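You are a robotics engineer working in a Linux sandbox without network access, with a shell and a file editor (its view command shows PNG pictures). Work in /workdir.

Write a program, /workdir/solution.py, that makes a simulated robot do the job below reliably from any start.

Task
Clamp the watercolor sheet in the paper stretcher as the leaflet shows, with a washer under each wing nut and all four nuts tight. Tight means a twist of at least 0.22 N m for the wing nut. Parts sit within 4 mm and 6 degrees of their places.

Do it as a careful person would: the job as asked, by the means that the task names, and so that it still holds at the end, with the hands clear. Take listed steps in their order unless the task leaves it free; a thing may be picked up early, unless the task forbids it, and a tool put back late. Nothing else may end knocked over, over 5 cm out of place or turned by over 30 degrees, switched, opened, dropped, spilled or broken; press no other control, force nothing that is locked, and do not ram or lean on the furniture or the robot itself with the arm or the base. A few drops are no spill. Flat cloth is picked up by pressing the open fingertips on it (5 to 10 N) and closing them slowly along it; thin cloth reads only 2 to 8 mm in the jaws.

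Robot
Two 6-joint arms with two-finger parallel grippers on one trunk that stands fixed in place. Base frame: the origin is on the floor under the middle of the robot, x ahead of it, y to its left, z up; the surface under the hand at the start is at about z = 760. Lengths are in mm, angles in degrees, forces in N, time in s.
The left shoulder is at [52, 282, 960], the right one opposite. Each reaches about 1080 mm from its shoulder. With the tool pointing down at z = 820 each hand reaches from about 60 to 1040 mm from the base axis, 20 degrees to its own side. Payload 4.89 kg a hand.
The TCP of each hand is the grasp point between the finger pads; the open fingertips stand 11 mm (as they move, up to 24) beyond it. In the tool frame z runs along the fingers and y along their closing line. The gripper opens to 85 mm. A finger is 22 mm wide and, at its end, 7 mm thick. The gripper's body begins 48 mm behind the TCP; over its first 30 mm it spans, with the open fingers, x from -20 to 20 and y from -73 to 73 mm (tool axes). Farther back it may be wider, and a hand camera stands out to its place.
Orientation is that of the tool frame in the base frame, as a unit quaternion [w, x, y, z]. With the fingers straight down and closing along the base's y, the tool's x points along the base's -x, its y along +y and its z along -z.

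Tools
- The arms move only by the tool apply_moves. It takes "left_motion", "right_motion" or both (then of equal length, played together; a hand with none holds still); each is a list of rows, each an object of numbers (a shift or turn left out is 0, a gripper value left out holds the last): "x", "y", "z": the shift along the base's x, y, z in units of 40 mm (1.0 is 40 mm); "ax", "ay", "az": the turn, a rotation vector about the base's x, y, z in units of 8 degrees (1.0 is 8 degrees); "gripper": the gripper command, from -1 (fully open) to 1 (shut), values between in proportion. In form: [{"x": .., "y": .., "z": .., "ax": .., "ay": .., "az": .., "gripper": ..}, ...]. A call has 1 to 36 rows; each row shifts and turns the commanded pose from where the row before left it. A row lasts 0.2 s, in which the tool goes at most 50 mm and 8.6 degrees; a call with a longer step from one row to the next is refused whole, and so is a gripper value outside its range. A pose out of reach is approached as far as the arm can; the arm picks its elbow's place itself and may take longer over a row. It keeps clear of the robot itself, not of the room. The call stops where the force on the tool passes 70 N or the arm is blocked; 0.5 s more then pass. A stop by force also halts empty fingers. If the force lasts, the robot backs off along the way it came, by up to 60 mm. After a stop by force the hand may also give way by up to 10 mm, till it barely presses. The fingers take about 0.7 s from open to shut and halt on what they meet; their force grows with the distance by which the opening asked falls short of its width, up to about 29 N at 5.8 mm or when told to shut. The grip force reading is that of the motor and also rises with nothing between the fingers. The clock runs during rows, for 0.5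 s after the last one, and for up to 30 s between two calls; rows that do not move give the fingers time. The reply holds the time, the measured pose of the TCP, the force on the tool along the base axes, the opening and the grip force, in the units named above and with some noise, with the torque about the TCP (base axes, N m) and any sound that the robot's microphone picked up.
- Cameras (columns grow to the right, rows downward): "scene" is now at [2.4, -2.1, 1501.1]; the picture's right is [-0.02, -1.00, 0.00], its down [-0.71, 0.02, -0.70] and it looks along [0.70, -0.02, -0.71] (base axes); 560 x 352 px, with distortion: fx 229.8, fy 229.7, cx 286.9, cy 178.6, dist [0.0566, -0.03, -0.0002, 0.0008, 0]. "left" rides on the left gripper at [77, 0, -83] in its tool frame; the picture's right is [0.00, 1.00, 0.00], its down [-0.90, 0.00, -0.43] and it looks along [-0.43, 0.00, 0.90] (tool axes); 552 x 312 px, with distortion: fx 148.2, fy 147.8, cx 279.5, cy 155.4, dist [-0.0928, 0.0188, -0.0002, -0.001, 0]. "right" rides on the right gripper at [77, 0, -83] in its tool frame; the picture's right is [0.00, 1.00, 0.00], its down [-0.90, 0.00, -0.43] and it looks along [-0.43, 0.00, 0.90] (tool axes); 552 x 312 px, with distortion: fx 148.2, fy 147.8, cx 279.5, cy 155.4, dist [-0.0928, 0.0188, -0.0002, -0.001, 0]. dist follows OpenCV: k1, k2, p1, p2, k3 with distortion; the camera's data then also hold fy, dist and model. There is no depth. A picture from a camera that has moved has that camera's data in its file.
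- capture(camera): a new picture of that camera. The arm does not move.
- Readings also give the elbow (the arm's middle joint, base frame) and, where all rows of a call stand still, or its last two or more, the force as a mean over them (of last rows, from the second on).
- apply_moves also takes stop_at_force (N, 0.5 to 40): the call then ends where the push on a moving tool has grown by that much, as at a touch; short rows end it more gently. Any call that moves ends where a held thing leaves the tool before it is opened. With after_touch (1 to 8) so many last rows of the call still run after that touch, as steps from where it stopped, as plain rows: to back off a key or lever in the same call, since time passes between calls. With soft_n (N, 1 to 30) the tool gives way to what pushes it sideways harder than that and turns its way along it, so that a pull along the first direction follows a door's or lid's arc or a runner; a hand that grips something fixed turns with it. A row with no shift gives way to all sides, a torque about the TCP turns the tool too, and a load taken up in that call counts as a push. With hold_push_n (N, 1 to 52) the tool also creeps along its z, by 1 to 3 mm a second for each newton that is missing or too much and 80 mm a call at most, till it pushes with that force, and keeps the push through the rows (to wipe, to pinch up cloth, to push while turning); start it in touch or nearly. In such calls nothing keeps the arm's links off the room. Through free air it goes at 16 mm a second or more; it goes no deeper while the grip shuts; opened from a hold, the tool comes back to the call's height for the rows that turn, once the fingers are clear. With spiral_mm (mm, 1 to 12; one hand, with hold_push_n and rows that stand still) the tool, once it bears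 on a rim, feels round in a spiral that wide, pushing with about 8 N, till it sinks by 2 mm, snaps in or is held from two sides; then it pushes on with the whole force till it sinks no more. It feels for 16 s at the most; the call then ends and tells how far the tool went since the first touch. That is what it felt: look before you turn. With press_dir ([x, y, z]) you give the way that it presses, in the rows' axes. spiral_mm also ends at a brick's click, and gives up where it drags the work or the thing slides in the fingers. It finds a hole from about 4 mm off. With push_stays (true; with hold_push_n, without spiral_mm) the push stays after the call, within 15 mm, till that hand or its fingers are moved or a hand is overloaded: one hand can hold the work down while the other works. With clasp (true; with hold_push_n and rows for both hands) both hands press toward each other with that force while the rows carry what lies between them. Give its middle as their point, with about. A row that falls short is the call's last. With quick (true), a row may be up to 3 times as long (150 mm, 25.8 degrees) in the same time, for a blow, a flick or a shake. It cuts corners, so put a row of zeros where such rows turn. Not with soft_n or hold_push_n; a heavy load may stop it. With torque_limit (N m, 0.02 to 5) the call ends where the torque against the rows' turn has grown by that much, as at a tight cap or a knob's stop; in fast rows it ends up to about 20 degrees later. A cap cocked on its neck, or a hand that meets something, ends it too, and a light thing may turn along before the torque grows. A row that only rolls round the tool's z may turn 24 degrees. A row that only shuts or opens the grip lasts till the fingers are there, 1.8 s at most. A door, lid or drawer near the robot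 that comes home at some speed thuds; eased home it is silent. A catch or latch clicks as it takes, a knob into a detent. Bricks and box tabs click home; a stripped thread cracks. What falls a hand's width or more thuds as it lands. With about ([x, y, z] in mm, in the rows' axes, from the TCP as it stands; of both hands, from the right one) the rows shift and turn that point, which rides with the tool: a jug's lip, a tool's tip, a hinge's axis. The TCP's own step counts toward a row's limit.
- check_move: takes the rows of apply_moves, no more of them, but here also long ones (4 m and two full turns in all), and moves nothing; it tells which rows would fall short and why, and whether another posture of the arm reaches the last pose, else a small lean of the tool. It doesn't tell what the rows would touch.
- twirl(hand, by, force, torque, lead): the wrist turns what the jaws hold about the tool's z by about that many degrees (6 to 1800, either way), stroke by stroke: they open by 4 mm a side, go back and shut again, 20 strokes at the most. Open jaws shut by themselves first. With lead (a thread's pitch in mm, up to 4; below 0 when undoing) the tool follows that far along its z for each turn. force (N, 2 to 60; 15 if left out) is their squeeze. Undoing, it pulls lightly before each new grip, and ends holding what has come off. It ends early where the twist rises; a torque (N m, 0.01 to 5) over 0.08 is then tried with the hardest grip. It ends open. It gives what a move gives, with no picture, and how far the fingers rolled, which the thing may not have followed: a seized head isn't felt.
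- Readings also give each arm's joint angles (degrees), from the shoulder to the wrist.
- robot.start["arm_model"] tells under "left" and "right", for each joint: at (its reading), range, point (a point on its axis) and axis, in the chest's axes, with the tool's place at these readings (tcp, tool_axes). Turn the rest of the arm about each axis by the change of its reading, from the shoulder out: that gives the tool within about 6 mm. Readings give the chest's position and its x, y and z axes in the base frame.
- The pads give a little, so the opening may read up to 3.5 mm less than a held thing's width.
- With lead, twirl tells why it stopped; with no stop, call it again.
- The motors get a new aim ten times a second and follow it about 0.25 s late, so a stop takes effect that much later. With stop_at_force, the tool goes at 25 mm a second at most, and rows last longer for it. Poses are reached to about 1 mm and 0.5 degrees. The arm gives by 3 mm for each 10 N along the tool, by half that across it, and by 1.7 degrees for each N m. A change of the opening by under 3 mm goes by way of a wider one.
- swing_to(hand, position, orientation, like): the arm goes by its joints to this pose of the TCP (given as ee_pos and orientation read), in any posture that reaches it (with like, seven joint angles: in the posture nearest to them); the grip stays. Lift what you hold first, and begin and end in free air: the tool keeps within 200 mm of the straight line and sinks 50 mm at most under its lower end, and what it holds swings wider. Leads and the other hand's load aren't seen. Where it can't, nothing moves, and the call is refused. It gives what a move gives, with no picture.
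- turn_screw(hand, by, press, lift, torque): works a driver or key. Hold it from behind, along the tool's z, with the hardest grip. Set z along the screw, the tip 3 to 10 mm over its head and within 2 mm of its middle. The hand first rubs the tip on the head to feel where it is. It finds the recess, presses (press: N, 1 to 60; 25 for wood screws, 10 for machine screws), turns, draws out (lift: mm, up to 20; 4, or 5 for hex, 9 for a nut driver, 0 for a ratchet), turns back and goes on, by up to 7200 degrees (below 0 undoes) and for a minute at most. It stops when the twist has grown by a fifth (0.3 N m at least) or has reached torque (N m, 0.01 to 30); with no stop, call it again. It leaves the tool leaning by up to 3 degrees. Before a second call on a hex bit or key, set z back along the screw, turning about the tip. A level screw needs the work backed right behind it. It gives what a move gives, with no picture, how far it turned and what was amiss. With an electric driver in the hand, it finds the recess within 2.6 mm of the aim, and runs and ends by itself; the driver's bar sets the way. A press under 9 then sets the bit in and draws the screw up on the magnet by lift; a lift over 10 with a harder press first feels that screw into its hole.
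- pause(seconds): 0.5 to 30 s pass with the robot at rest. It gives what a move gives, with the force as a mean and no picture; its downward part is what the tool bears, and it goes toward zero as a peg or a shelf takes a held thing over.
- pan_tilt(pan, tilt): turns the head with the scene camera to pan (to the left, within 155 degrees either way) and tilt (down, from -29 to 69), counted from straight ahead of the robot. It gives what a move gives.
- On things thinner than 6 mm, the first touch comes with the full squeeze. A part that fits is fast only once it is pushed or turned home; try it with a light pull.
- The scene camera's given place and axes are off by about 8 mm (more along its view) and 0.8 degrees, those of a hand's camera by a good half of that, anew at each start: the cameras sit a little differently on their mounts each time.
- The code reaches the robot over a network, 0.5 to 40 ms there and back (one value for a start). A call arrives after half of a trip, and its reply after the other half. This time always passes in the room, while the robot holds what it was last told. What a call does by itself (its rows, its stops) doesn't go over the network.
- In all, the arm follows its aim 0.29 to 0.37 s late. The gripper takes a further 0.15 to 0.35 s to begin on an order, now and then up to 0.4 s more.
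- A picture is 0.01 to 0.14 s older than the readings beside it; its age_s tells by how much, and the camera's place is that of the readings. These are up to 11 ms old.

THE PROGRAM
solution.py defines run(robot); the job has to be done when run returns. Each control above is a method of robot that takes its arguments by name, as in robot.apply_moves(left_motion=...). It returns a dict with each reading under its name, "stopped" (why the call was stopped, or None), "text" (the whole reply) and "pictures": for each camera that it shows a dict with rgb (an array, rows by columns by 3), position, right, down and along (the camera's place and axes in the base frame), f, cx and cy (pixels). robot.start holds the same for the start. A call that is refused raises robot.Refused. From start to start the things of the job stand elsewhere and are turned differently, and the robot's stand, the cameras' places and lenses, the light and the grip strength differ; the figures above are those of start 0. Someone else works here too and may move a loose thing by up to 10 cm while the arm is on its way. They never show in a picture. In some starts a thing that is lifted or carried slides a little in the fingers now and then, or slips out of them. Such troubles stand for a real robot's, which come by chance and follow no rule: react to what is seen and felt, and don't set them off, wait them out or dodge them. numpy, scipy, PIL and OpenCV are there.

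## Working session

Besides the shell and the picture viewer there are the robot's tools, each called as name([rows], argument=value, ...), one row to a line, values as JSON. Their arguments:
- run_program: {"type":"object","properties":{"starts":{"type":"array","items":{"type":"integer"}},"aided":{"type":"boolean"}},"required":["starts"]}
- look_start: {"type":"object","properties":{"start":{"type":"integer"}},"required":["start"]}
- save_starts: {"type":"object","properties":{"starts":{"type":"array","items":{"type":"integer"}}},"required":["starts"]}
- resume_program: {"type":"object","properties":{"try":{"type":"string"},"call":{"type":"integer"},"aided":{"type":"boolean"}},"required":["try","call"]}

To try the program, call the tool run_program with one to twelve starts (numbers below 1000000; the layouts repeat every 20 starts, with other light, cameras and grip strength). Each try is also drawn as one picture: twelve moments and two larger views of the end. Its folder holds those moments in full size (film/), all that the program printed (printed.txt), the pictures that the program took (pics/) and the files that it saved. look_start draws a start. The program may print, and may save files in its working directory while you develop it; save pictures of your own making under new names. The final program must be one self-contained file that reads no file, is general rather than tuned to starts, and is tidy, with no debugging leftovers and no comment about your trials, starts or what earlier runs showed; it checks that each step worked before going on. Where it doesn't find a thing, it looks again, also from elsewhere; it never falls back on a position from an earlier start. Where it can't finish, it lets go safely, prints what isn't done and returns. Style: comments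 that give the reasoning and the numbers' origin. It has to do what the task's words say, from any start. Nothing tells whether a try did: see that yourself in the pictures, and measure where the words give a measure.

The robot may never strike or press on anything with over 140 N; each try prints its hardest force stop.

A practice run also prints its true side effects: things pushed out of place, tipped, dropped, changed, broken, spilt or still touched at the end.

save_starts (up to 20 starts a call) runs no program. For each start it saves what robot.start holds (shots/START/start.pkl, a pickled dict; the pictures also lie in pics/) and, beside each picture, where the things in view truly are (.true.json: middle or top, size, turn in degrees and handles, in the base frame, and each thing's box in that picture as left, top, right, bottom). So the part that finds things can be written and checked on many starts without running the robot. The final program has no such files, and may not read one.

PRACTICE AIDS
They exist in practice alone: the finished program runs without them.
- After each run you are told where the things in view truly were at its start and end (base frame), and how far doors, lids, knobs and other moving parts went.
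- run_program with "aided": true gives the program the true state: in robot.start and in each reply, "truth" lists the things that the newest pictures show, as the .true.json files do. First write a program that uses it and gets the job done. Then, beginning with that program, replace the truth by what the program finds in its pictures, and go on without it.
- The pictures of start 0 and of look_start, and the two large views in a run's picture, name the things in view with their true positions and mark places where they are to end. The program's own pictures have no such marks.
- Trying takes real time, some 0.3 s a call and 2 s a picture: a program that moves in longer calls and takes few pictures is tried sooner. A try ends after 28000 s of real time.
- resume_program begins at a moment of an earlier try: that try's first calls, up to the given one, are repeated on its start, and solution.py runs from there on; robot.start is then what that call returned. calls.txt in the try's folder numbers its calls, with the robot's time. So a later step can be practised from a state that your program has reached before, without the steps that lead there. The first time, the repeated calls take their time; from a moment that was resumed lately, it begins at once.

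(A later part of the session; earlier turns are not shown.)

```bash
cd /workdir && ls && wc -l src/*.py && cat build.sh && cat src/a_geometry.py
```

```text
base.py
build.sh
cal1.py
calf.py
cam.py
data.py
dev.py
drop.py
ed.py
fixL0.npy
fixR0.npy
hooks.py
lay.py
lg.sh
m1.py
pics
runs
sh.py
shots
sm.sh
sol_019.py
solution.py
src
src_old1
src_old2
src_old3
src_old4
start0
t1.py
t10.py
t11.py
t12.py
t13.py
t14.py
t15.py
t16.py
t17.py
t18.py
t19.py
t2.py
t20.py
t21.py
t22.py
t23.py
t24.py
t25.py
t26.py
t27.py
t28.py
t29.py
t3.py
t30.py
t31.py
t4.py
t5.py
t6.py
t7.py
t8.py
t9.py
tr.py
v
x1.py
x2.py
x3.py
  159 src/a_geometry.py
  302 src/b_vision.py
  148 src/c_finding.py
  205 src/d_motion.py
  249 src/e_place.py
  552 src/f_job.py
 1615 total
#!/bin/bash
cd /workdir
if [ "$1" = final ]; then cat src/[a-z]_*.py | grep -v '#D$' > solution.py; else cat src/[a-z]_*.py hooks.py $@ > solution.py; fi
python3 -c "import ast;ast.parse(open('/workdir/solution.py').read())" && wc -l solution.py
import itertools

import cv2
import numpy as np
from scipy.optimize import least_squares
from scipy.spatial.transform import Rotation

# ------------------------------------------------------------------------------------------
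# Geometry.  Millimetres and degrees throughout; part sizes are measured from close pictures.
# ------------------------------------------------------------------------------------------
UP = np.array([0.0, 0.0, 1.0])
TABLE_Z = 760.0                 # given with the robot; the camera calibration refines it
CAMERA_IN_TOOL = np.array([77.0, 0.0, -83.0])
FULL_OPENING = 85.0

BASE_SIZE = (236.0, 170.0, 20.0)             # its edges are eased by 1.75 mm
STUD_X, STUD_Y, STUD_TOP = 92.0, 61.0, 47.0     # in the base's frame, from its underside
SHEET_SIZE = (210.0, 148.0, 0.8)
BAR_WIDTH, BAR_HEIGHT = 26.0, 14.0              # the laps are 26 mm long and half as high
PLAY = 0.7                                      # of a bar's holes on their studs, either way
WASHER_RADIUS, WASHER_HEIGHT = 10.0, 5.0
HUB_RADIUS, HUB_HEIGHT = 7.0, 10.5
BOARD_HEIGHT = 8.0                              # the grey boards that the parts come on
REST_HEIGHT, PEG_HEIGHT = 24.0, 15.0            # of the sheet and the washers as they come
SHEET_TOP = BASE_SIZE[2] + SHEET_SIZE[2]        # heights in the stretcher's frame
FRAME_TOP = SHEET_TOP + BAR_HEIGHT
NUT_SEAT = FRAME_TOP + WASHER_HEIGHT


def vec(x=0.0, y=0.0, z=0.0):
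    return np.array([x, y, z], float)


def unit(v):
    return v / np.linalg.norm(v, axis=-1, keepdims=True)


def turn(rotvec):
    return Rotation.from_rotvec(rotvec, degrees=True).as_matrix()


def rotvec(matrix):
    return Rotation.from_matrix(matrix).as_rotvec(degrees=True)


def wrap(angle, period=360.0):
    return (angle + period / 2) % period - period / 2


def heading(v):
    return float(np.degrees(np.arctan2(v[1], v[0])))


def toward(yaw):
    return vec(np.cos(np.radians(yaw)), np.sin(np.radians(yaw)))


def lean(v):
    """Angle between a direction and straight up."""
    return float(np.degrees(np.arccos(np.clip(v[2], -1, 1))))


class Pose:
    """A place p and axes R (columns); a * b chains two poses, a(x) maps points."""

    def __init__(self, p=(0, 0, 0), R=np.eye(3)):
        self.p, self.R = np.array(p, float), np.array(R, float)

    def __call__(self, points):
        return np.asarray(points, float) @ self.R.T + self.p

    def __mul__(self, other):
        return Pose(self(other.p), self.R @ other.R)

    def inverse(self):
        return Pose(-self.R.T @ self.p, self.R.T)

    def moved(self, shift, spin=(0, 0, 0)):
        """Shifted, and turned about its own place; both along the outer frame's axes."""
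        return Pose(self.p + shift, turn(spin) @ self.R)

    @property
    def yaw(self):
        return heading(self.R[:, 0])


def flat(p, yaw=0.0):
    return Pose(p, turn(UP * yaw))


def facing(pose, yaw):
    """The same pose of a part that is alike end for end, with its x within 90 degrees of yaw."""
    return pose if abs(wrap(pose.yaw - yaw)) <= 90 else pose * flat((0, 0, 0), 180)


def apart(a, b):
    """The distance between two points as seen from above."""
    return float(np.hypot(*(a - b)[:2]))


def downward(yaw=0.0, tilt=0.0):
    """Tool axes with the fingers down.  The camera looks along yaw; tilt swings them back."""
    return turn(UP * yaw) @ turn((0, tilt, 0)) @ np.diag([-1.0, 1.0, -1.0])


def fingertip(opening):
    """How far the tips stand beyond the TCP: they swing on 57 mm links, from 11 to 24 mm."""
    return 24.2 - 57.0 + np.sqrt(57.0 ** 2 - (opening / 2 - 6.0) ** 2)


def box(xs, ys, zs):
    return np.array(list(itertools.product(xs, ys, zs)), float)


def disc(radius, z, centre=(0.0, 0.0), corners=24):
    a = np.linspace(0, 2 * np.pi, corners, endpoint=False)
    return np.c_[centre[0] + radius * np.cos(a), centre[1] + radius * np.sin(a), np.full(corners, z)]


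class Shape:
    """A part as convex solids (corner lists), the rims of its holes, and a test for its colour."""

    def __init__(self, name, colour, solids, holes=(), spacing=4.0):
        self.name, self.colour, self.solids, self.holes = name, colour, solids, holes
        self.spacing = spacing
        self.corners = np.concatenate(solids)


def bar_shape(name, hole_x, lap_zs):
    half, sides = BAR_WIDTH / 2, (-BAR_WIDTH / 2, BAR_WIDTH / 2)
    solids = [box((half - hole_x, hole_x - half), sides, (-7, 7)),
              box((-hole_x - half, hole_x + half), sides, lap_zs)]
    shape = Shape(name, "mahogany", solids, [disc(3.5, lap_zs[1], (s * hole_x, 0), 12) for s in (1, -1)], 3.0)
    shape.hole_x, shape.lap_zs = hole_x, lap_zs
    return shape


def wing(side):
    profile = [(5.5, 3), (11, 4.5), (16, 10), (17, 14), (15.5, 18.5), (13, 20), (9.5, 19.5), (7, 15), (5.5, 10)]
    return np.array([(side * r, y, z) for r, z in profile for y in (-1.8, 1.8)])


STUDS = np.array([(STUD_X, STUD_Y), (-STUD_X, -STUD_Y), (STUD_X, -STUD_Y), (-STUD_X, STUD_Y)])

# Frames: x along the length (the wings), z up; the origin is under the middle, for bars in it.
BASE = Shape("stretcher", "pine", [np.r_[box((-118, 118), (-85, 85), (1.75, BASE_SIZE[2] - 1.75)),
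                                         box((-116.25, 116.25), (-83.25, 83.25), (0, BASE_SIZE[2]))]])
SHEET = Shape("sheet", "white", [box((-105, 105), (-74, 74), (0, SHEET_SIZE[2]))],
              [disc(4.5, SHEET_SIZE[2], s, 12) for s in STUDS])
BAR_SIDES = PLAY + BAR_WIDTH * np.array([-0.5, 0.5])       # of a fitted bar, outward from its studs
FRAME = Shape("frame", "mahogany",
              [box((-105, 105), s * (STUD_Y + BAR_SIDES), (SHEET_TOP, FRAME_TOP)) for s in (1, -1)]
              + [box(s * (STUD_X + BAR_SIDES), (-74, 74), (SHEET_TOP, FRAME_TOP)) for s in (1, -1)])
SHORT_BAR = bar_shape("short bar", STUD_Y, (-7, 0))
LONG_BAR = bar_shape("long bar", STUD_X, (0, 7))
WASHER = Shape("washer", "nylon", [np.r_[disc(WASHER_RADIUS, 0), disc(WASHER_RADIUS, WASHER_HEIGHT)]], (), 1.5)
NUT = Shape("wing nut", "brass", [np.r_[disc(HUB_RADIUS, 0), disc(6.3, HUB_HEIGHT)], wing(1), wing(-1)], (), 1.2)
```

```bash
cd /workdir && cat src/b_vision.py
```

```text
# ------------------------------------------------------------------------------------------
# Pictures
# ------------------------------------------------------------------------------------------
def ramp(x, low, high):
    return np.clip((x - low) / (high - low), 0.0, 1.0)


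def sample(image, uv, how=cv2.INTER_LINEAR):
    uv = np.asarray(uv, np.float32)
    return cv2.remap(image, uv[..., 0], uv[..., 1], how)


def peak_offset(before, at, after):
    """Where a parabola through three samples peaks, from the middle one."""
    return np.clip((before - after) / np.minimum(2 * (before - 2 * at + after), -1e-9), -0.5, 0.5)


class View:
    """One picture with its camera; `tool` and `opening` tell where the own fingers hide things."""

    def __init__(self, picture, mount=np.zeros(6), cast=None, tool=None, opening=FULL_OPENING):
        self.rgb = np.asarray(picture["rgb"], np.float32)
        u, _, vt = np.linalg.svd(np.array([picture[k] for k in ("right", "down", "along")], float).T)
        self.given = Pose(picture["position"], u @ vt)
        self.focal = np.array([picture["f"], picture.get("fy", picture["f"])])
        self.middle = np.array([picture["cx"], picture["cy"]])
        self.dist = np.array(picture.get("dist", np.zeros(5)), float)
        self.tool, self.opening = tool, opening
        self.cast = self.own_cast() if cast is None else cast
        self.set_mount(mount)

    def set_mount(self, mount):
        """Corrects the given camera pose by a shift and a turn in the camera's own axes."""
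        self.camera = self.given * Pose(mount[:3], turn(mount[3:6]))
        self.cache = {}

    def own_cast(self):
        """The median log colour ratios: most of the room is near grey, so this is the cast."""
        part = self.rgb[:self.rgb.shape[0] * 2 // 3] + 3
        return np.median(np.log(part[..., :2] / part[..., 1:]).reshape(-1, 2), axis=0)

    def distort(self, x, y):
        k1, k2, p1, p2, k3 = self.dist
        r2 = x * x + y * y
        gain = 1 + r2 * (k1 + r2 * (k2 + r2 * k3))
        return (x * gain + 2 * p1 * x * y + p2 * (r2 + 2 * x * x),
                y * gain + p1 * (r2 + 2 * y * y) + 2 * p2 * x * y)

    def project(self, points):
        q = (np.asarray(points, float) - self.camera.p) @ self.camera.R
        # The lens polynomial folds back far outside the picture, so such points are pushed away.
        off_axis = np.hypot(q[..., 0], q[..., 1])
        limit = 2.4 if self.dist[1] >= 0 else 1.6
        depth = np.maximum(q[..., 2], off_axis / limit + 1e-6)
        uv = np.stack(self.distort(q[..., 0] / depth, q[..., 1] / depth), -1) * self.focal
        return self.middle + uv * np.where(depth > q[..., 2], 3.0, 1.0)[..., None]

    def plan(self, image, area, z, step=1.0, how=cv2.INTER_LINEAR):
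        """The image as seen from above on the level z; rows run along x, columns along y."""
        x, y = np.meshgrid(np.arange(area[0], area[1], step), np.arange(area[2], area[3], step), indexing="ij")
        return sample(image, self.project(np.stack([x, y, np.full_like(x, z)], -1)), how)

    def paint(self, solids, pose, grow=0):
        """The mask of convex solids; their edges are cut up because the lens bends them."""
        mask = np.zeros(self.rgb.shape[:2], np.uint8)
        for solid in solids:
            ring = pose(solid)[self.hull(pose(solid))]
            dense = np.linspace(ring, np.roll(ring, -1, 0), 8, endpoint=False).swapaxes(0, 1)
            cv2.fillPoly(mask, [np.int32(self.project(dense.reshape(-1, 3)) * 8)], 1, shift=3)
        return cv2.dilate(mask, np.ones((2 * grow + 1,) * 2, np.uint8))

    def gnomonic(self, points, toward):
        """Central projection on a plane that faces `toward`; straight lines stay straight."""
        axis = unit(toward - self.camera.p)
        across = unit(np.cross(self.camera.R[:, 1], axis))
        d = points - self.camera.p
        return 1000 * np.c_[d @ across, d @ np.cross(axis, across)] / np.maximum(d @ axis, 1.0)[:, None]

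    def hull(self, points):
        xy = self.gnomonic(points, points.mean(0)).astype(np.float32)
        return cv2.convexHull(xy, returnPoints=False).ravel()

    @property
    def clear(self):
        """1 where the picture shows the room, 0 at its border and on the own gripper."""
        if "clear" not in self.cache:
            mask = np.zeros(self.rgb.shape[:2], np.uint8)
            mask[2:-2, 20:-20] = 1
            if self.tool is not None:
                tip, gap = fingertip(self.opening), self.opening / 2
                solids = [box((-20, 20), (-75, 75), (-75, tip - 62))]
                for s in (1, -1):
                    solids.append(box((-11, 11), (s * gap, s * (gap + 8)), (tip - 40, tip)))
                    solids.append(np.r_[box((-11, 11), (s * gap, s * (gap + 9)), (tip - 8,)),
                                        box((-18, 18), (s * gap, s * (gap + 22)), (tip - 42,)),
                                        box((-20, 20), (0, s * 72), (-70,))])
                mask[self.paint(solids, self.tool, 2) > 0] = 0
            self.cache["clear"] = mask
        return self.cache["clear"]

    def colour(self, name):
        """How much each pixel looks like a material, 0 to 1, from log ratios less the cast.

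        As (red/green, green/blue) the cloth reads (0, 0), the grey boards (-0.06, -0.12), the
        base (0.06, 0.12), the bars (0.25, 0.1), red print (0.7, -0.2) and brass (0.2, 0.8).
        """
        if name not in self.cache:
            rgb = cv2.GaussianBlur(self.rgb, (0, 0), 0.6) + 3
            red = np.log(rgb[..., 0] / rgb[..., 1]) - self.cast[0]
            yellow = np.log(rgb[..., 1] / rgb[..., 2]) - self.cast[1]
            light = np.log(rgb[..., 1] / np.median(rgb[:rgb.shape[0] * 2 // 3, :, 1]))
            if name == "pine":
                like = ramp(red + yellow, 0.03, 0.16) * ramp(red, 0.22, 0.14) * ramp(yellow, 0.45, 0.3)
            elif name == "mahogany":
                like = (ramp(red, 0.06, 0.17) * ramp(red - yellow, -0.12, -0.02) * ramp(red - yellow, 0.5, 0.35)
                        * ramp(yellow, -0.16, -0.08))
            elif name == "wood":
                like = np.maximum(self.colour("pine"), self.colour("mahogany"))
            elif name == "brass":
                like = ramp(yellow + 0.25 * np.clip(-light, -0.5, 0.6), 0.3, 0.6) * ramp(red, 0.5, 0.35)
            elif name == "nylon":       # small and white: lighter than what lies around it
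                nearby = cv2.medianBlur(self.rgb[..., 1].astype(np.uint8), 41) + 3.0
                like = ramp(np.log(rgb[..., 1] / nearby), 0.05, 0.4) * ramp(red + yellow, 0.22, 0.12)
            else:
                like = ramp(light, -0.1, 1.0) * ramp(red + yellow, 0.12, 0.04)
            self.cache[name] = like.astype(np.float32)
        return self.cache[name]


def calibrate(views, area, table_z, free_height):
    """Finds how a hand camera really sits, from the cloth's print seen in several poses.

    The right mount makes all views agree on the table's plane.  Returns the mount, the table's
    height, and the median disagreement that is left (mm).
    """
    guess, half = np.r_[np.zeros(6), table_z], 10
    for reach in (26, 4, 3):        # the given mount can put the print 25 mm off
        for view in views:
            view.set_mount(guess)
        plans = [v.plan(v.rgb.mean(2), area, guess[6], 1.0, cv2.INTER_CUBIC) for v in views]
        margin = np.ones((2 * (half + min(reach, 12)) + 1,) * 2, np.uint8)
        usable = [cv2.erode(v.plan(v.clear, area, guess[6], 1.0, cv2.INTER_NEAREST), margin, borderValue=0)
                  for v in views]
        padded = [cv2.copyMakeBorder(p, *[reach] * 4, cv2.BORDER_REPLICATE) for p in plans]
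        pairs = []
        for i, j in itertools.combinations(range(len(views)), 2):
            corners = cv2.goodFeaturesToTrack(plans[i], 100, 0.01, 10, mask=usable[i] & usable[j], blockSize=9)
            found = []
            for c, r in ([] if corners is None else corners[:, 0].astype(int)):
                match = cv2.matchTemplate(
                    padded[j][r - half:r + half + 2 * reach + 1, c - half:c + half + 2 * reach + 1],
                    plans[i][r - half:r + half + 1, c - half:c + half + 1], cv2.TM_CCOEFF_NORMED)
                a, b = np.unravel_index(match.argmax(), match.shape)
                if match[a, b] > 0.85 and 0 < a < 2 * reach and 0 < b < 2 * reach:
                    spot = vec(area[0] + r, area[2] + c, guess[6])
                    found.append((spot, spot + vec(a - reach + peak_offset(*match[a - 1:a + 2, b]),
                                                   b - reach + peak_offset(*match[a, b - 1:b + 2]))))
            if found:
                pairs.append([(views[k].given, views[k].camera.inverse()(spots))
                              for k, spots in zip((i, j), np.swapaxes(found, 0, 1))])
        if sum(len(pair[0][1]) for pair in pairs) < 40:
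            return np.zeros(6), table_z, np.inf

        def landing(x, given, rays):
            camera = given * Pose(x[:3], turn(x[3:6]))
            rays = rays @ camera.R.T
            return camera.p[:2] + rays[:, :2] * (x[6] - camera.p[2]) / rays[:, 2:]

        def misfit(x):
            gaps = [(landing(x, *a) - landing(x, *b)).ravel() for a, b in pairs]
            return np.concatenate(gaps + [np.full(20, (x[6] - table_z) * (0.02 if free_height else 3.0))])

        result = least_squares(misfit, guess, loss="cauchy", f_scale=0.4 if reach < 10 else 1.0)
        guess = result.x
    return guess[:6], guess[6], float(np.median(np.abs(result.fun)))


# ------------------------------------------------------------------------------------------
# Fitting a part's outline to pictures
# ------------------------------------------------------------------------------------------
ON_LEVEL = (50, 50, 0, 0, 0, 30)        # how freely a fit may shift (mm) and turn (degrees)
ANY_WAY = (50, 50, 50, 30, 30, 30)


def outline(shape, pose, view):
    """Points of the part on its visible outline, and the picture's direction out of the part."""
    solids = [pose(s) for s in shape.solids]
    middle = pose(shape.corners).mean(0)
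    flats = [view.gnomonic(s, middle).astype(np.float32) for s in solids]
    hulls = [cv2.convexHull(f, returnPoints=False).ravel() for f in flats]
    rings = [(k, solids[k][h], 1) for k, h in enumerate(hulls)]
    rings += [(None, pose(rim)[view.hull(pose(rim))], -1) for rim in shape.holes if pose.R[2, 2] > 0]
    points, ahead, signs, on_hole = [], [], [], []
    for k, ring, sign in rings:
        edges = np.roll(ring, -1, 0) - ring
        lengths = np.linalg.norm(edges, axis=1)
        ends = np.cumsum(lengths)
        along = np.arange(0.5 * shape.spacing, ends[-1], shape.spacing if sign > 0 else 1.5)
        n = np.searchsorted(ends, along)
        spots = ring[n] + edges[n] * (1 - (ends[n] - along) / lengths[n])[:, None]
        xy = view.gnomonic(spots, middle)
        outward = view.gnomonic(spots + 0.1 * unit(edges[n]), middle) - xy
        outward = unit(np.c_[outward[:, 1], -outward[:, 0]] + 1e-12)
        keep = np.ones(len(spots), bool)
        if k is not None:       # where another of its solids lies right outside, there is no outline
            probes = xy + outward * 700 / np.linalg.norm(middle - view.camera.p)
            for other, (f, h) in enumerate(zip(flats, hulls)):
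                if other != k:
                    keep &= [cv2.pointPolygonTest(f[h], (float(x), float(y)), False) < 0 for x, y in probes]
        points.append(spots[keep])
        ahead.append(spots[keep] + 0.1 * unit(edges[n])[keep])
        signs.append(np.full(keep.sum(), sign))
    points, ahead, signs = map(np.concatenate, (points, ahead, signs))
    tangent = unit(view.project(ahead) - view.project(points) + 1e-12)
    return points, np.c_[tangent[:, 1], -tangent[:, 0]] * signs[:, None], signs < 0


def find_edges(shape, pose, view, reach, clear):
    """Looks up to `reach` pixels across the outline for the part's edge.

    An edge is where the colour changes most while the part's own colour ends.  Returns the
    points, their directions, where the edge was found, how plain it is there (0 to 1), and
    which points are on holes.
    """
    points, normals, on_hole = outline(shape, pose, view)
    uv = view.project(points)
    steps = np.arange(-reach - 2.5, reach + 2.6, 0.5)
    seen = sample(clear, uv[:, None] + normals[:, None] * vec(-2, 0, 2)[:, None], cv2.INTER_NEAREST).all(1)
    if seen.sum() < 4:
        return points[:0], normals[:0], uv[:0], np.zeros(0), on_hole[:0]
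    points, normals, uv, on_hole = points[seen], normals[seen], uv[seen], on_hole[seen]
    lines = uv[:, None] + normals[:, None] * steps[:, None]
    sideways = 0.8 * np.c_[normals[:, 1], -normals[:, 0]][:, None]
    rgb = sum(sample(view.rgb, lines + s * sideways, cv2.INTER_CUBIC) for s in (-1, 0, 1)) / 3
    like = sample(view.colour(shape.colour), lines)
    if shape.colour == "mahogany":      # a bar's hole shows its own dark wall, so it goes by brightness
        light = rgb.mean(2)
        like[on_hole] = (light / (light.max(1, keepdims=True) + 1))[on_hole]
    n = len(steps)
    ending = sum(like[:, 5 - k:n - 5 - k] - like[:, 5 + k:n - 5 + k] for k in (2, 3, 4, 5)) / 4
    change = np.linalg.norm(rgb[:, 6:n - 4] - rgb[:, 4:n - 6], axis=2)
    inner = steps[5:-5]
    score = np.maximum(ending, 0) * change * np.exp(-0.5 * (inner / (reach + 0.5)) ** 2)
    score *= sample(clear, lines[:, 5:-5], cv2.INTER_NEAREST)
    rows, best = np.arange(len(uv)), np.clip(score.argmax(1), 1, len(inner) - 2)
    plain = ramp(ending[rows, best], 0.08, 0.35) * ramp(change[rows, best], 1.5, 6.0)
    for _ in range(2):                  # climb to the steepest point, which blur does not shift
        near = np.stack([change[rows, best + k] for k in (-1, 0, 1)])
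        best = np.clip(best + near.argmax(0) - 1, 1, len(inner) - 2)
    offset = inner[best] + 0.5 * peak_offset(*(change[rows, best + k] for k in (-1, 0, 1)))
    return points, normals, uv + normals * offset[:, None], plain, on_hole


def fit(shape, start, views, freedom=ANY_WAY, reaches=(6, 4, 2, 1.5), axes=np.eye(3), hidden=()):
    """Moves a part's pose until its outline lies on the edges in the pictures.

    `freedom` is the expected size of the shifts along and the turns about `axes` (0: none);
    `hidden` lists (shape, pose) of things in front.  The returned pose carries `quality`, the
    share of its visible outline that lies on an edge, and `holes`, the same for its holes alone.
    """
    freedom = np.array(freedom, float)
    masks = []
    for view in views:
        mask = view.clear.copy()
        for other, where in hidden:
            mask[view.paint(other.solids, where, 2) > 0] = 0
        masks.append(mask)

    def posed(x):
        return start.moved(axes @ (x[:3] * freedom[:3]), axes @ (x[3:] * freedom[3:]))

    def gaps(x, found):
        pose = posed(x)
        return np.concatenate([((v.project(pose(local)) - at) * normals).sum(1) for v, local, normals, at in found])

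    x = np.zeros(6)
    for reach in reaches:
        pose, found, plain, on_hole = posed(x), [], [], []
        for view, mask in zip(views, masks):
            points, normals, at, clarity, holes = find_edges(shape, pose, view, reach, mask)
            found.append((view, pose.inverse()(points), normals, at))
            plain.append(clarity)
            on_hole.append(holes)
        plain, on_hole = np.concatenate(plain), np.concatenate(on_hole)
        gap = gaps(x, found)
        if len(gap) == 0:
            break
        slope = np.stack([(gaps(x + 1e-3 * e, found) - gap) / 1e-3 for e in np.eye(6)], 1)
        step = np.zeros(6)
        for scale in np.geomspace(reach, max(0.3, reach / 4), 6):
            # Neighbouring points err together, hence an error of a whole pixel for each of them.
            weight = plain / (1 + ((gap + slope @ step) / scale) ** 2)
            step = -np.linalg.solve(slope.T @ (weight[:, None] * slope) + np.eye(6), slope.T @ (weight * gap) + x)
        x = x + step
    pose = posed(x)
    gap = gaps(x, found)
    agrees = plain * ramp(np.abs(gap), 1.0, 0.5)
    pose.quality = float(agrees.mean()) if len(gap) >= 12 else 0.0
    pose.holes = float(agrees[on_hole].mean()) if on_hole.any() else 0.0
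    return pose
```

```bash
cd /workdir && cat src/c_finding.py
```

```text
# ------------------------------------------------------------------------------------------
# Finding the parts
# ------------------------------------------------------------------------------------------
def around(p, reach):
    """A square area (x from, x to, y from, y to) about a point."""
    return p[0] - reach, p[0] + reach, p[1] - reach, p[1] + reach


def evidence(views, colour, area, z, step):
    """Plans of where a colour is, as the mean of the views that see each spot, and of what is seen."""
    seen = sum(v.plan(v.clear.astype(np.float32), area, z, step) for v in views)
    like = sum(v.plan(v.colour(colour) * v.clear, area, z, step) for v in views)
    return like / np.maximum(seen, 1.0), np.minimum(seen, 1.0)


def patches(views, colour, area, z, length, width, count, border=np.inf):
    """The places where a rectangle (or a border along its inside) has the colour and its surroundings do not."""
    step = float(np.clip(width / 8, 1.0, 4.0))
    like, seen = evidence(views, colour, area, z, step)
    rim = np.clip(width / 2, 6.0, 20.0)
    half = int((np.hypot(length, width) / 2 + rim) / step)
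    x, y = np.mgrid[-half:half + 1, -half:half + 1] * step

    def mean_over(region, if_unseen):
        """Hidden spots count for little, and against the part."""
        kernel = np.float32(region / region.sum())
        total, share = (cv2.filter2D(p, -1, kernel, borderType=cv2.BORDER_CONSTANT) for p in (like, seen))
        return (total + 0.2 * (1 - share) * if_unseen) / (share + 0.2 * (1 - share))

    yaws = np.arange(0.0, 180.0, 4.0 if length > 1.2 * width else 180.0)
    scores = []
    for c, s in zip(np.cos(np.radians(yaws)), np.sin(np.radians(yaws))):
        outside = np.maximum(np.abs(x * c + y * s) - length / 2, np.abs(y * c - x * s) - width / 2)
        inside = (outside < 0) & (outside > -border)
        scores.append(mean_over(inside, 0.0) - mean_over(~inside & (outside < rim), 0.7))
    best, best_yaw = np.max(scores, 0), yaws[np.argmax(scores, 0)]
    found = []
    while len(found) < count and best.max() > 0.15:
        r, c = np.unravel_index(best.argmax(), best.shape)
        pose = flat((area[0] + r * step, area[2] + c * step, z), best_yaw[r, c])
        pose.contrast = float(best[r, c])
        found.append(pose)
        x, y = np.indices(best.shape) * step
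        local = pose.inverse()(np.stack([x + area[0], y + area[2], np.full_like(x, z)], -1))
        best[(np.abs(local[..., 0]) < length * 0.75 + 4) & (np.abs(local[..., 1]) < width * 0.8 + 4)] = 0
    return found


def best_of(poses, least):
    """The best fit, or None where even that has less than this quality."""
    return max((p for p in poses if p.quality >= least), key=lambda p: p.quality, default=None)


def distinct(poses):
    """The poses without those that repeat an earlier one, as a nut's wing does its hub."""
    kept = []
    for pose in poses:
        if all(apart(pose.p, other.p) > 20 for other in kept):
            kept.append(pose)
    return kept


def find_sheet(views, area, z):
    """The leaflet is white too, but only the sheet has the four holes."""
    starts = patches(views, SHEET.colour, area, z, *SHEET_SIZE[:2], 3)
    poses = [fit(SHEET, p, views, (50, 50, 20, 5, 5, 30), (8, 6, 4, 2, 1.5)) for p in starts]
    return best_of([p for p in poses if p.holes > 0.4 and contrast(SHEET, p, views) > 0.15], 0.5)


def find_washers(views, area, z):
    """The washers that lie with their underside at z, best first."""
    starts = patches(views, WASHER.colour, area, z + WASHER_HEIGHT, 17.0, 17.0, 6)
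    poses = [fit(WASHER, p.moved(-UP * WASHER_HEIGHT), views, (10, 10, 0, 0, 0, 0), (3, 2, 1.5)) for p in starts]
    return sorted((p for p in poses if p.quality > 0.5 and contrast(WASHER, p, views) > 0.35), key=lambda p: -p.quality)


def fit_bar(shape, start, views):
    """A bar may lean on an edge; seen from above its roll has several near fits, so all are tried."""
    return best_of([fit(shape, start * Pose(R=turn((roll, 0, 0))), views, reaches=(6, 4, 3, 2, 1.5))
                    for roll in (0, -16, 16, -30, 30)], 0.0)


def find_bars(views, area, table_z):
    """All bars in the area as (shape, pose), best first."""
    found = []
    for shape in (SHORT_BAR, LONG_BAR):
        for start in patches(views, "mahogany", area, table_z + 22, np.ptp(shape.corners[:, 0]), BAR_WIDTH, 8):
            if start.contrast > 0.25:
                pose = fit(shape, start.moved(-UP * 5), views)
                if pose.quality > 0.25 and pose.holes > 0.15 and table_z < pose.p[2] < table_z + 65:
                    found.append((pose.quality + pose.holes + start.contrast, shape, pose))
    bars = []
    for _, shape, pose in sorted(found, key=lambda f: -f[0]):
        # A short bar also fits on part of a long one, and the other way round, but less well.
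        offsets = [other.inverse()(pose.p) for _, other in bars]
        if not any(abs(d[0]) < 80 and abs(d[1]) < 14 for d in offsets):
            bars.append((shape, pose))
    return bars


def brass_spots(views, area, table_z):
    """Where nuts may be, best first: yellow print is thinner and paler than a nut's hub."""
    return [p for p in patches(views, "brass", area, table_z + 11, 13.0, 13.0, 16) if p.contrast > 0.2]


def contrast(shape, pose, views):
    """How much more the part's colour shows inside its outline than just outside."""
    values = []
    for view in views:
        inner = view.paint(shape.solids, pose)
        ring = cv2.dilate(inner, np.ones((7, 7), np.uint8)) - inner
        inner, ring = (inner & view.clear) > 0, (ring & view.clear) > 0
        if inner.any() and ring.any():
            values.append(view.colour(shape.colour)[inner].mean() - view.colour(shape.colour)[ring].mean())
    return float(np.mean(values)) if values else 0.0


def fit_nut(starts, views, count, freedom):
    """Fits the `count` starts that cover most brass.  A nut has so short an outline that its colour counts too."""
    poses = [fit(NUT, start, views, freedom, (4, 3, 3, 2, 2, 1.5))
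             for start in sorted(starts, key=lambda p: -contrast(NUT, p, views))[:count]]
    for pose in poses:
        pose.quality = (pose.quality + contrast(NUT, pose, views)) / 2
    return best_of(poses, -1.0)


def find_nut(views, near, table_z, reach=25.0):
    """The full pose of the nut nearest to a point, whether it stands, is tipped onto a wing or lies."""
    area, peaks = around(near, reach), []
    for z in table_z + np.arange(6.0, 60.0, 3.0):      # the views that see it agree only at its true height
        likes, seen = np.swapaxes([evidence([v], "brass", area, z, 1.0) for v in views], 0, 1)
        like = cv2.GaussianBlur((likes + 1 - seen).min(0) * (seen.sum(0) > 1.5), (0, 0), 4.0)
        r, c = np.unravel_index(like.argmax(), like.shape)
        peaks.append((like[r, c], vec(area[0] + r, area[2] + c, z)))
    strength, middle = max(peaks, key=lambda peak: peak[0])
    if strength < 0.25:
        return None
    standing = [flat(middle, yaw) * Pose(-UP * 7) for yaw in range(0, 180, 12)]
    tipped = [flat(middle, yaw) * Pose(R=turn((0, 48, 0))) * Pose(-UP * 7) for yaw in range(0, 360, 20)]
    lying = [flat(middle, yaw) * Pose(R=turn((90, 0, 0))) * flat(-UP * 7, roll)
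             for yaw in range(0, 360, 20) for roll in (-16, 16)]
    freedom = (10, 10, 10, 20, 20, 20)
    pose = best_of([fit_nut(starts, views, count, freedom) for starts, count in ((standing, 3), (tipped, 2), (lying, 4))], -1.0)
    # The outline has near fits a little apart, so the best one is tried again from turned starts.
    turned = [pose * Pose(UP * 7, turn(spin)) * Pose(-UP * 7) for spin in np.r_[np.eye(3), -np.eye(3)] * 18]
    return best_of([pose, fit_nut(turned, views, 4, freedom)], 0.4)
```

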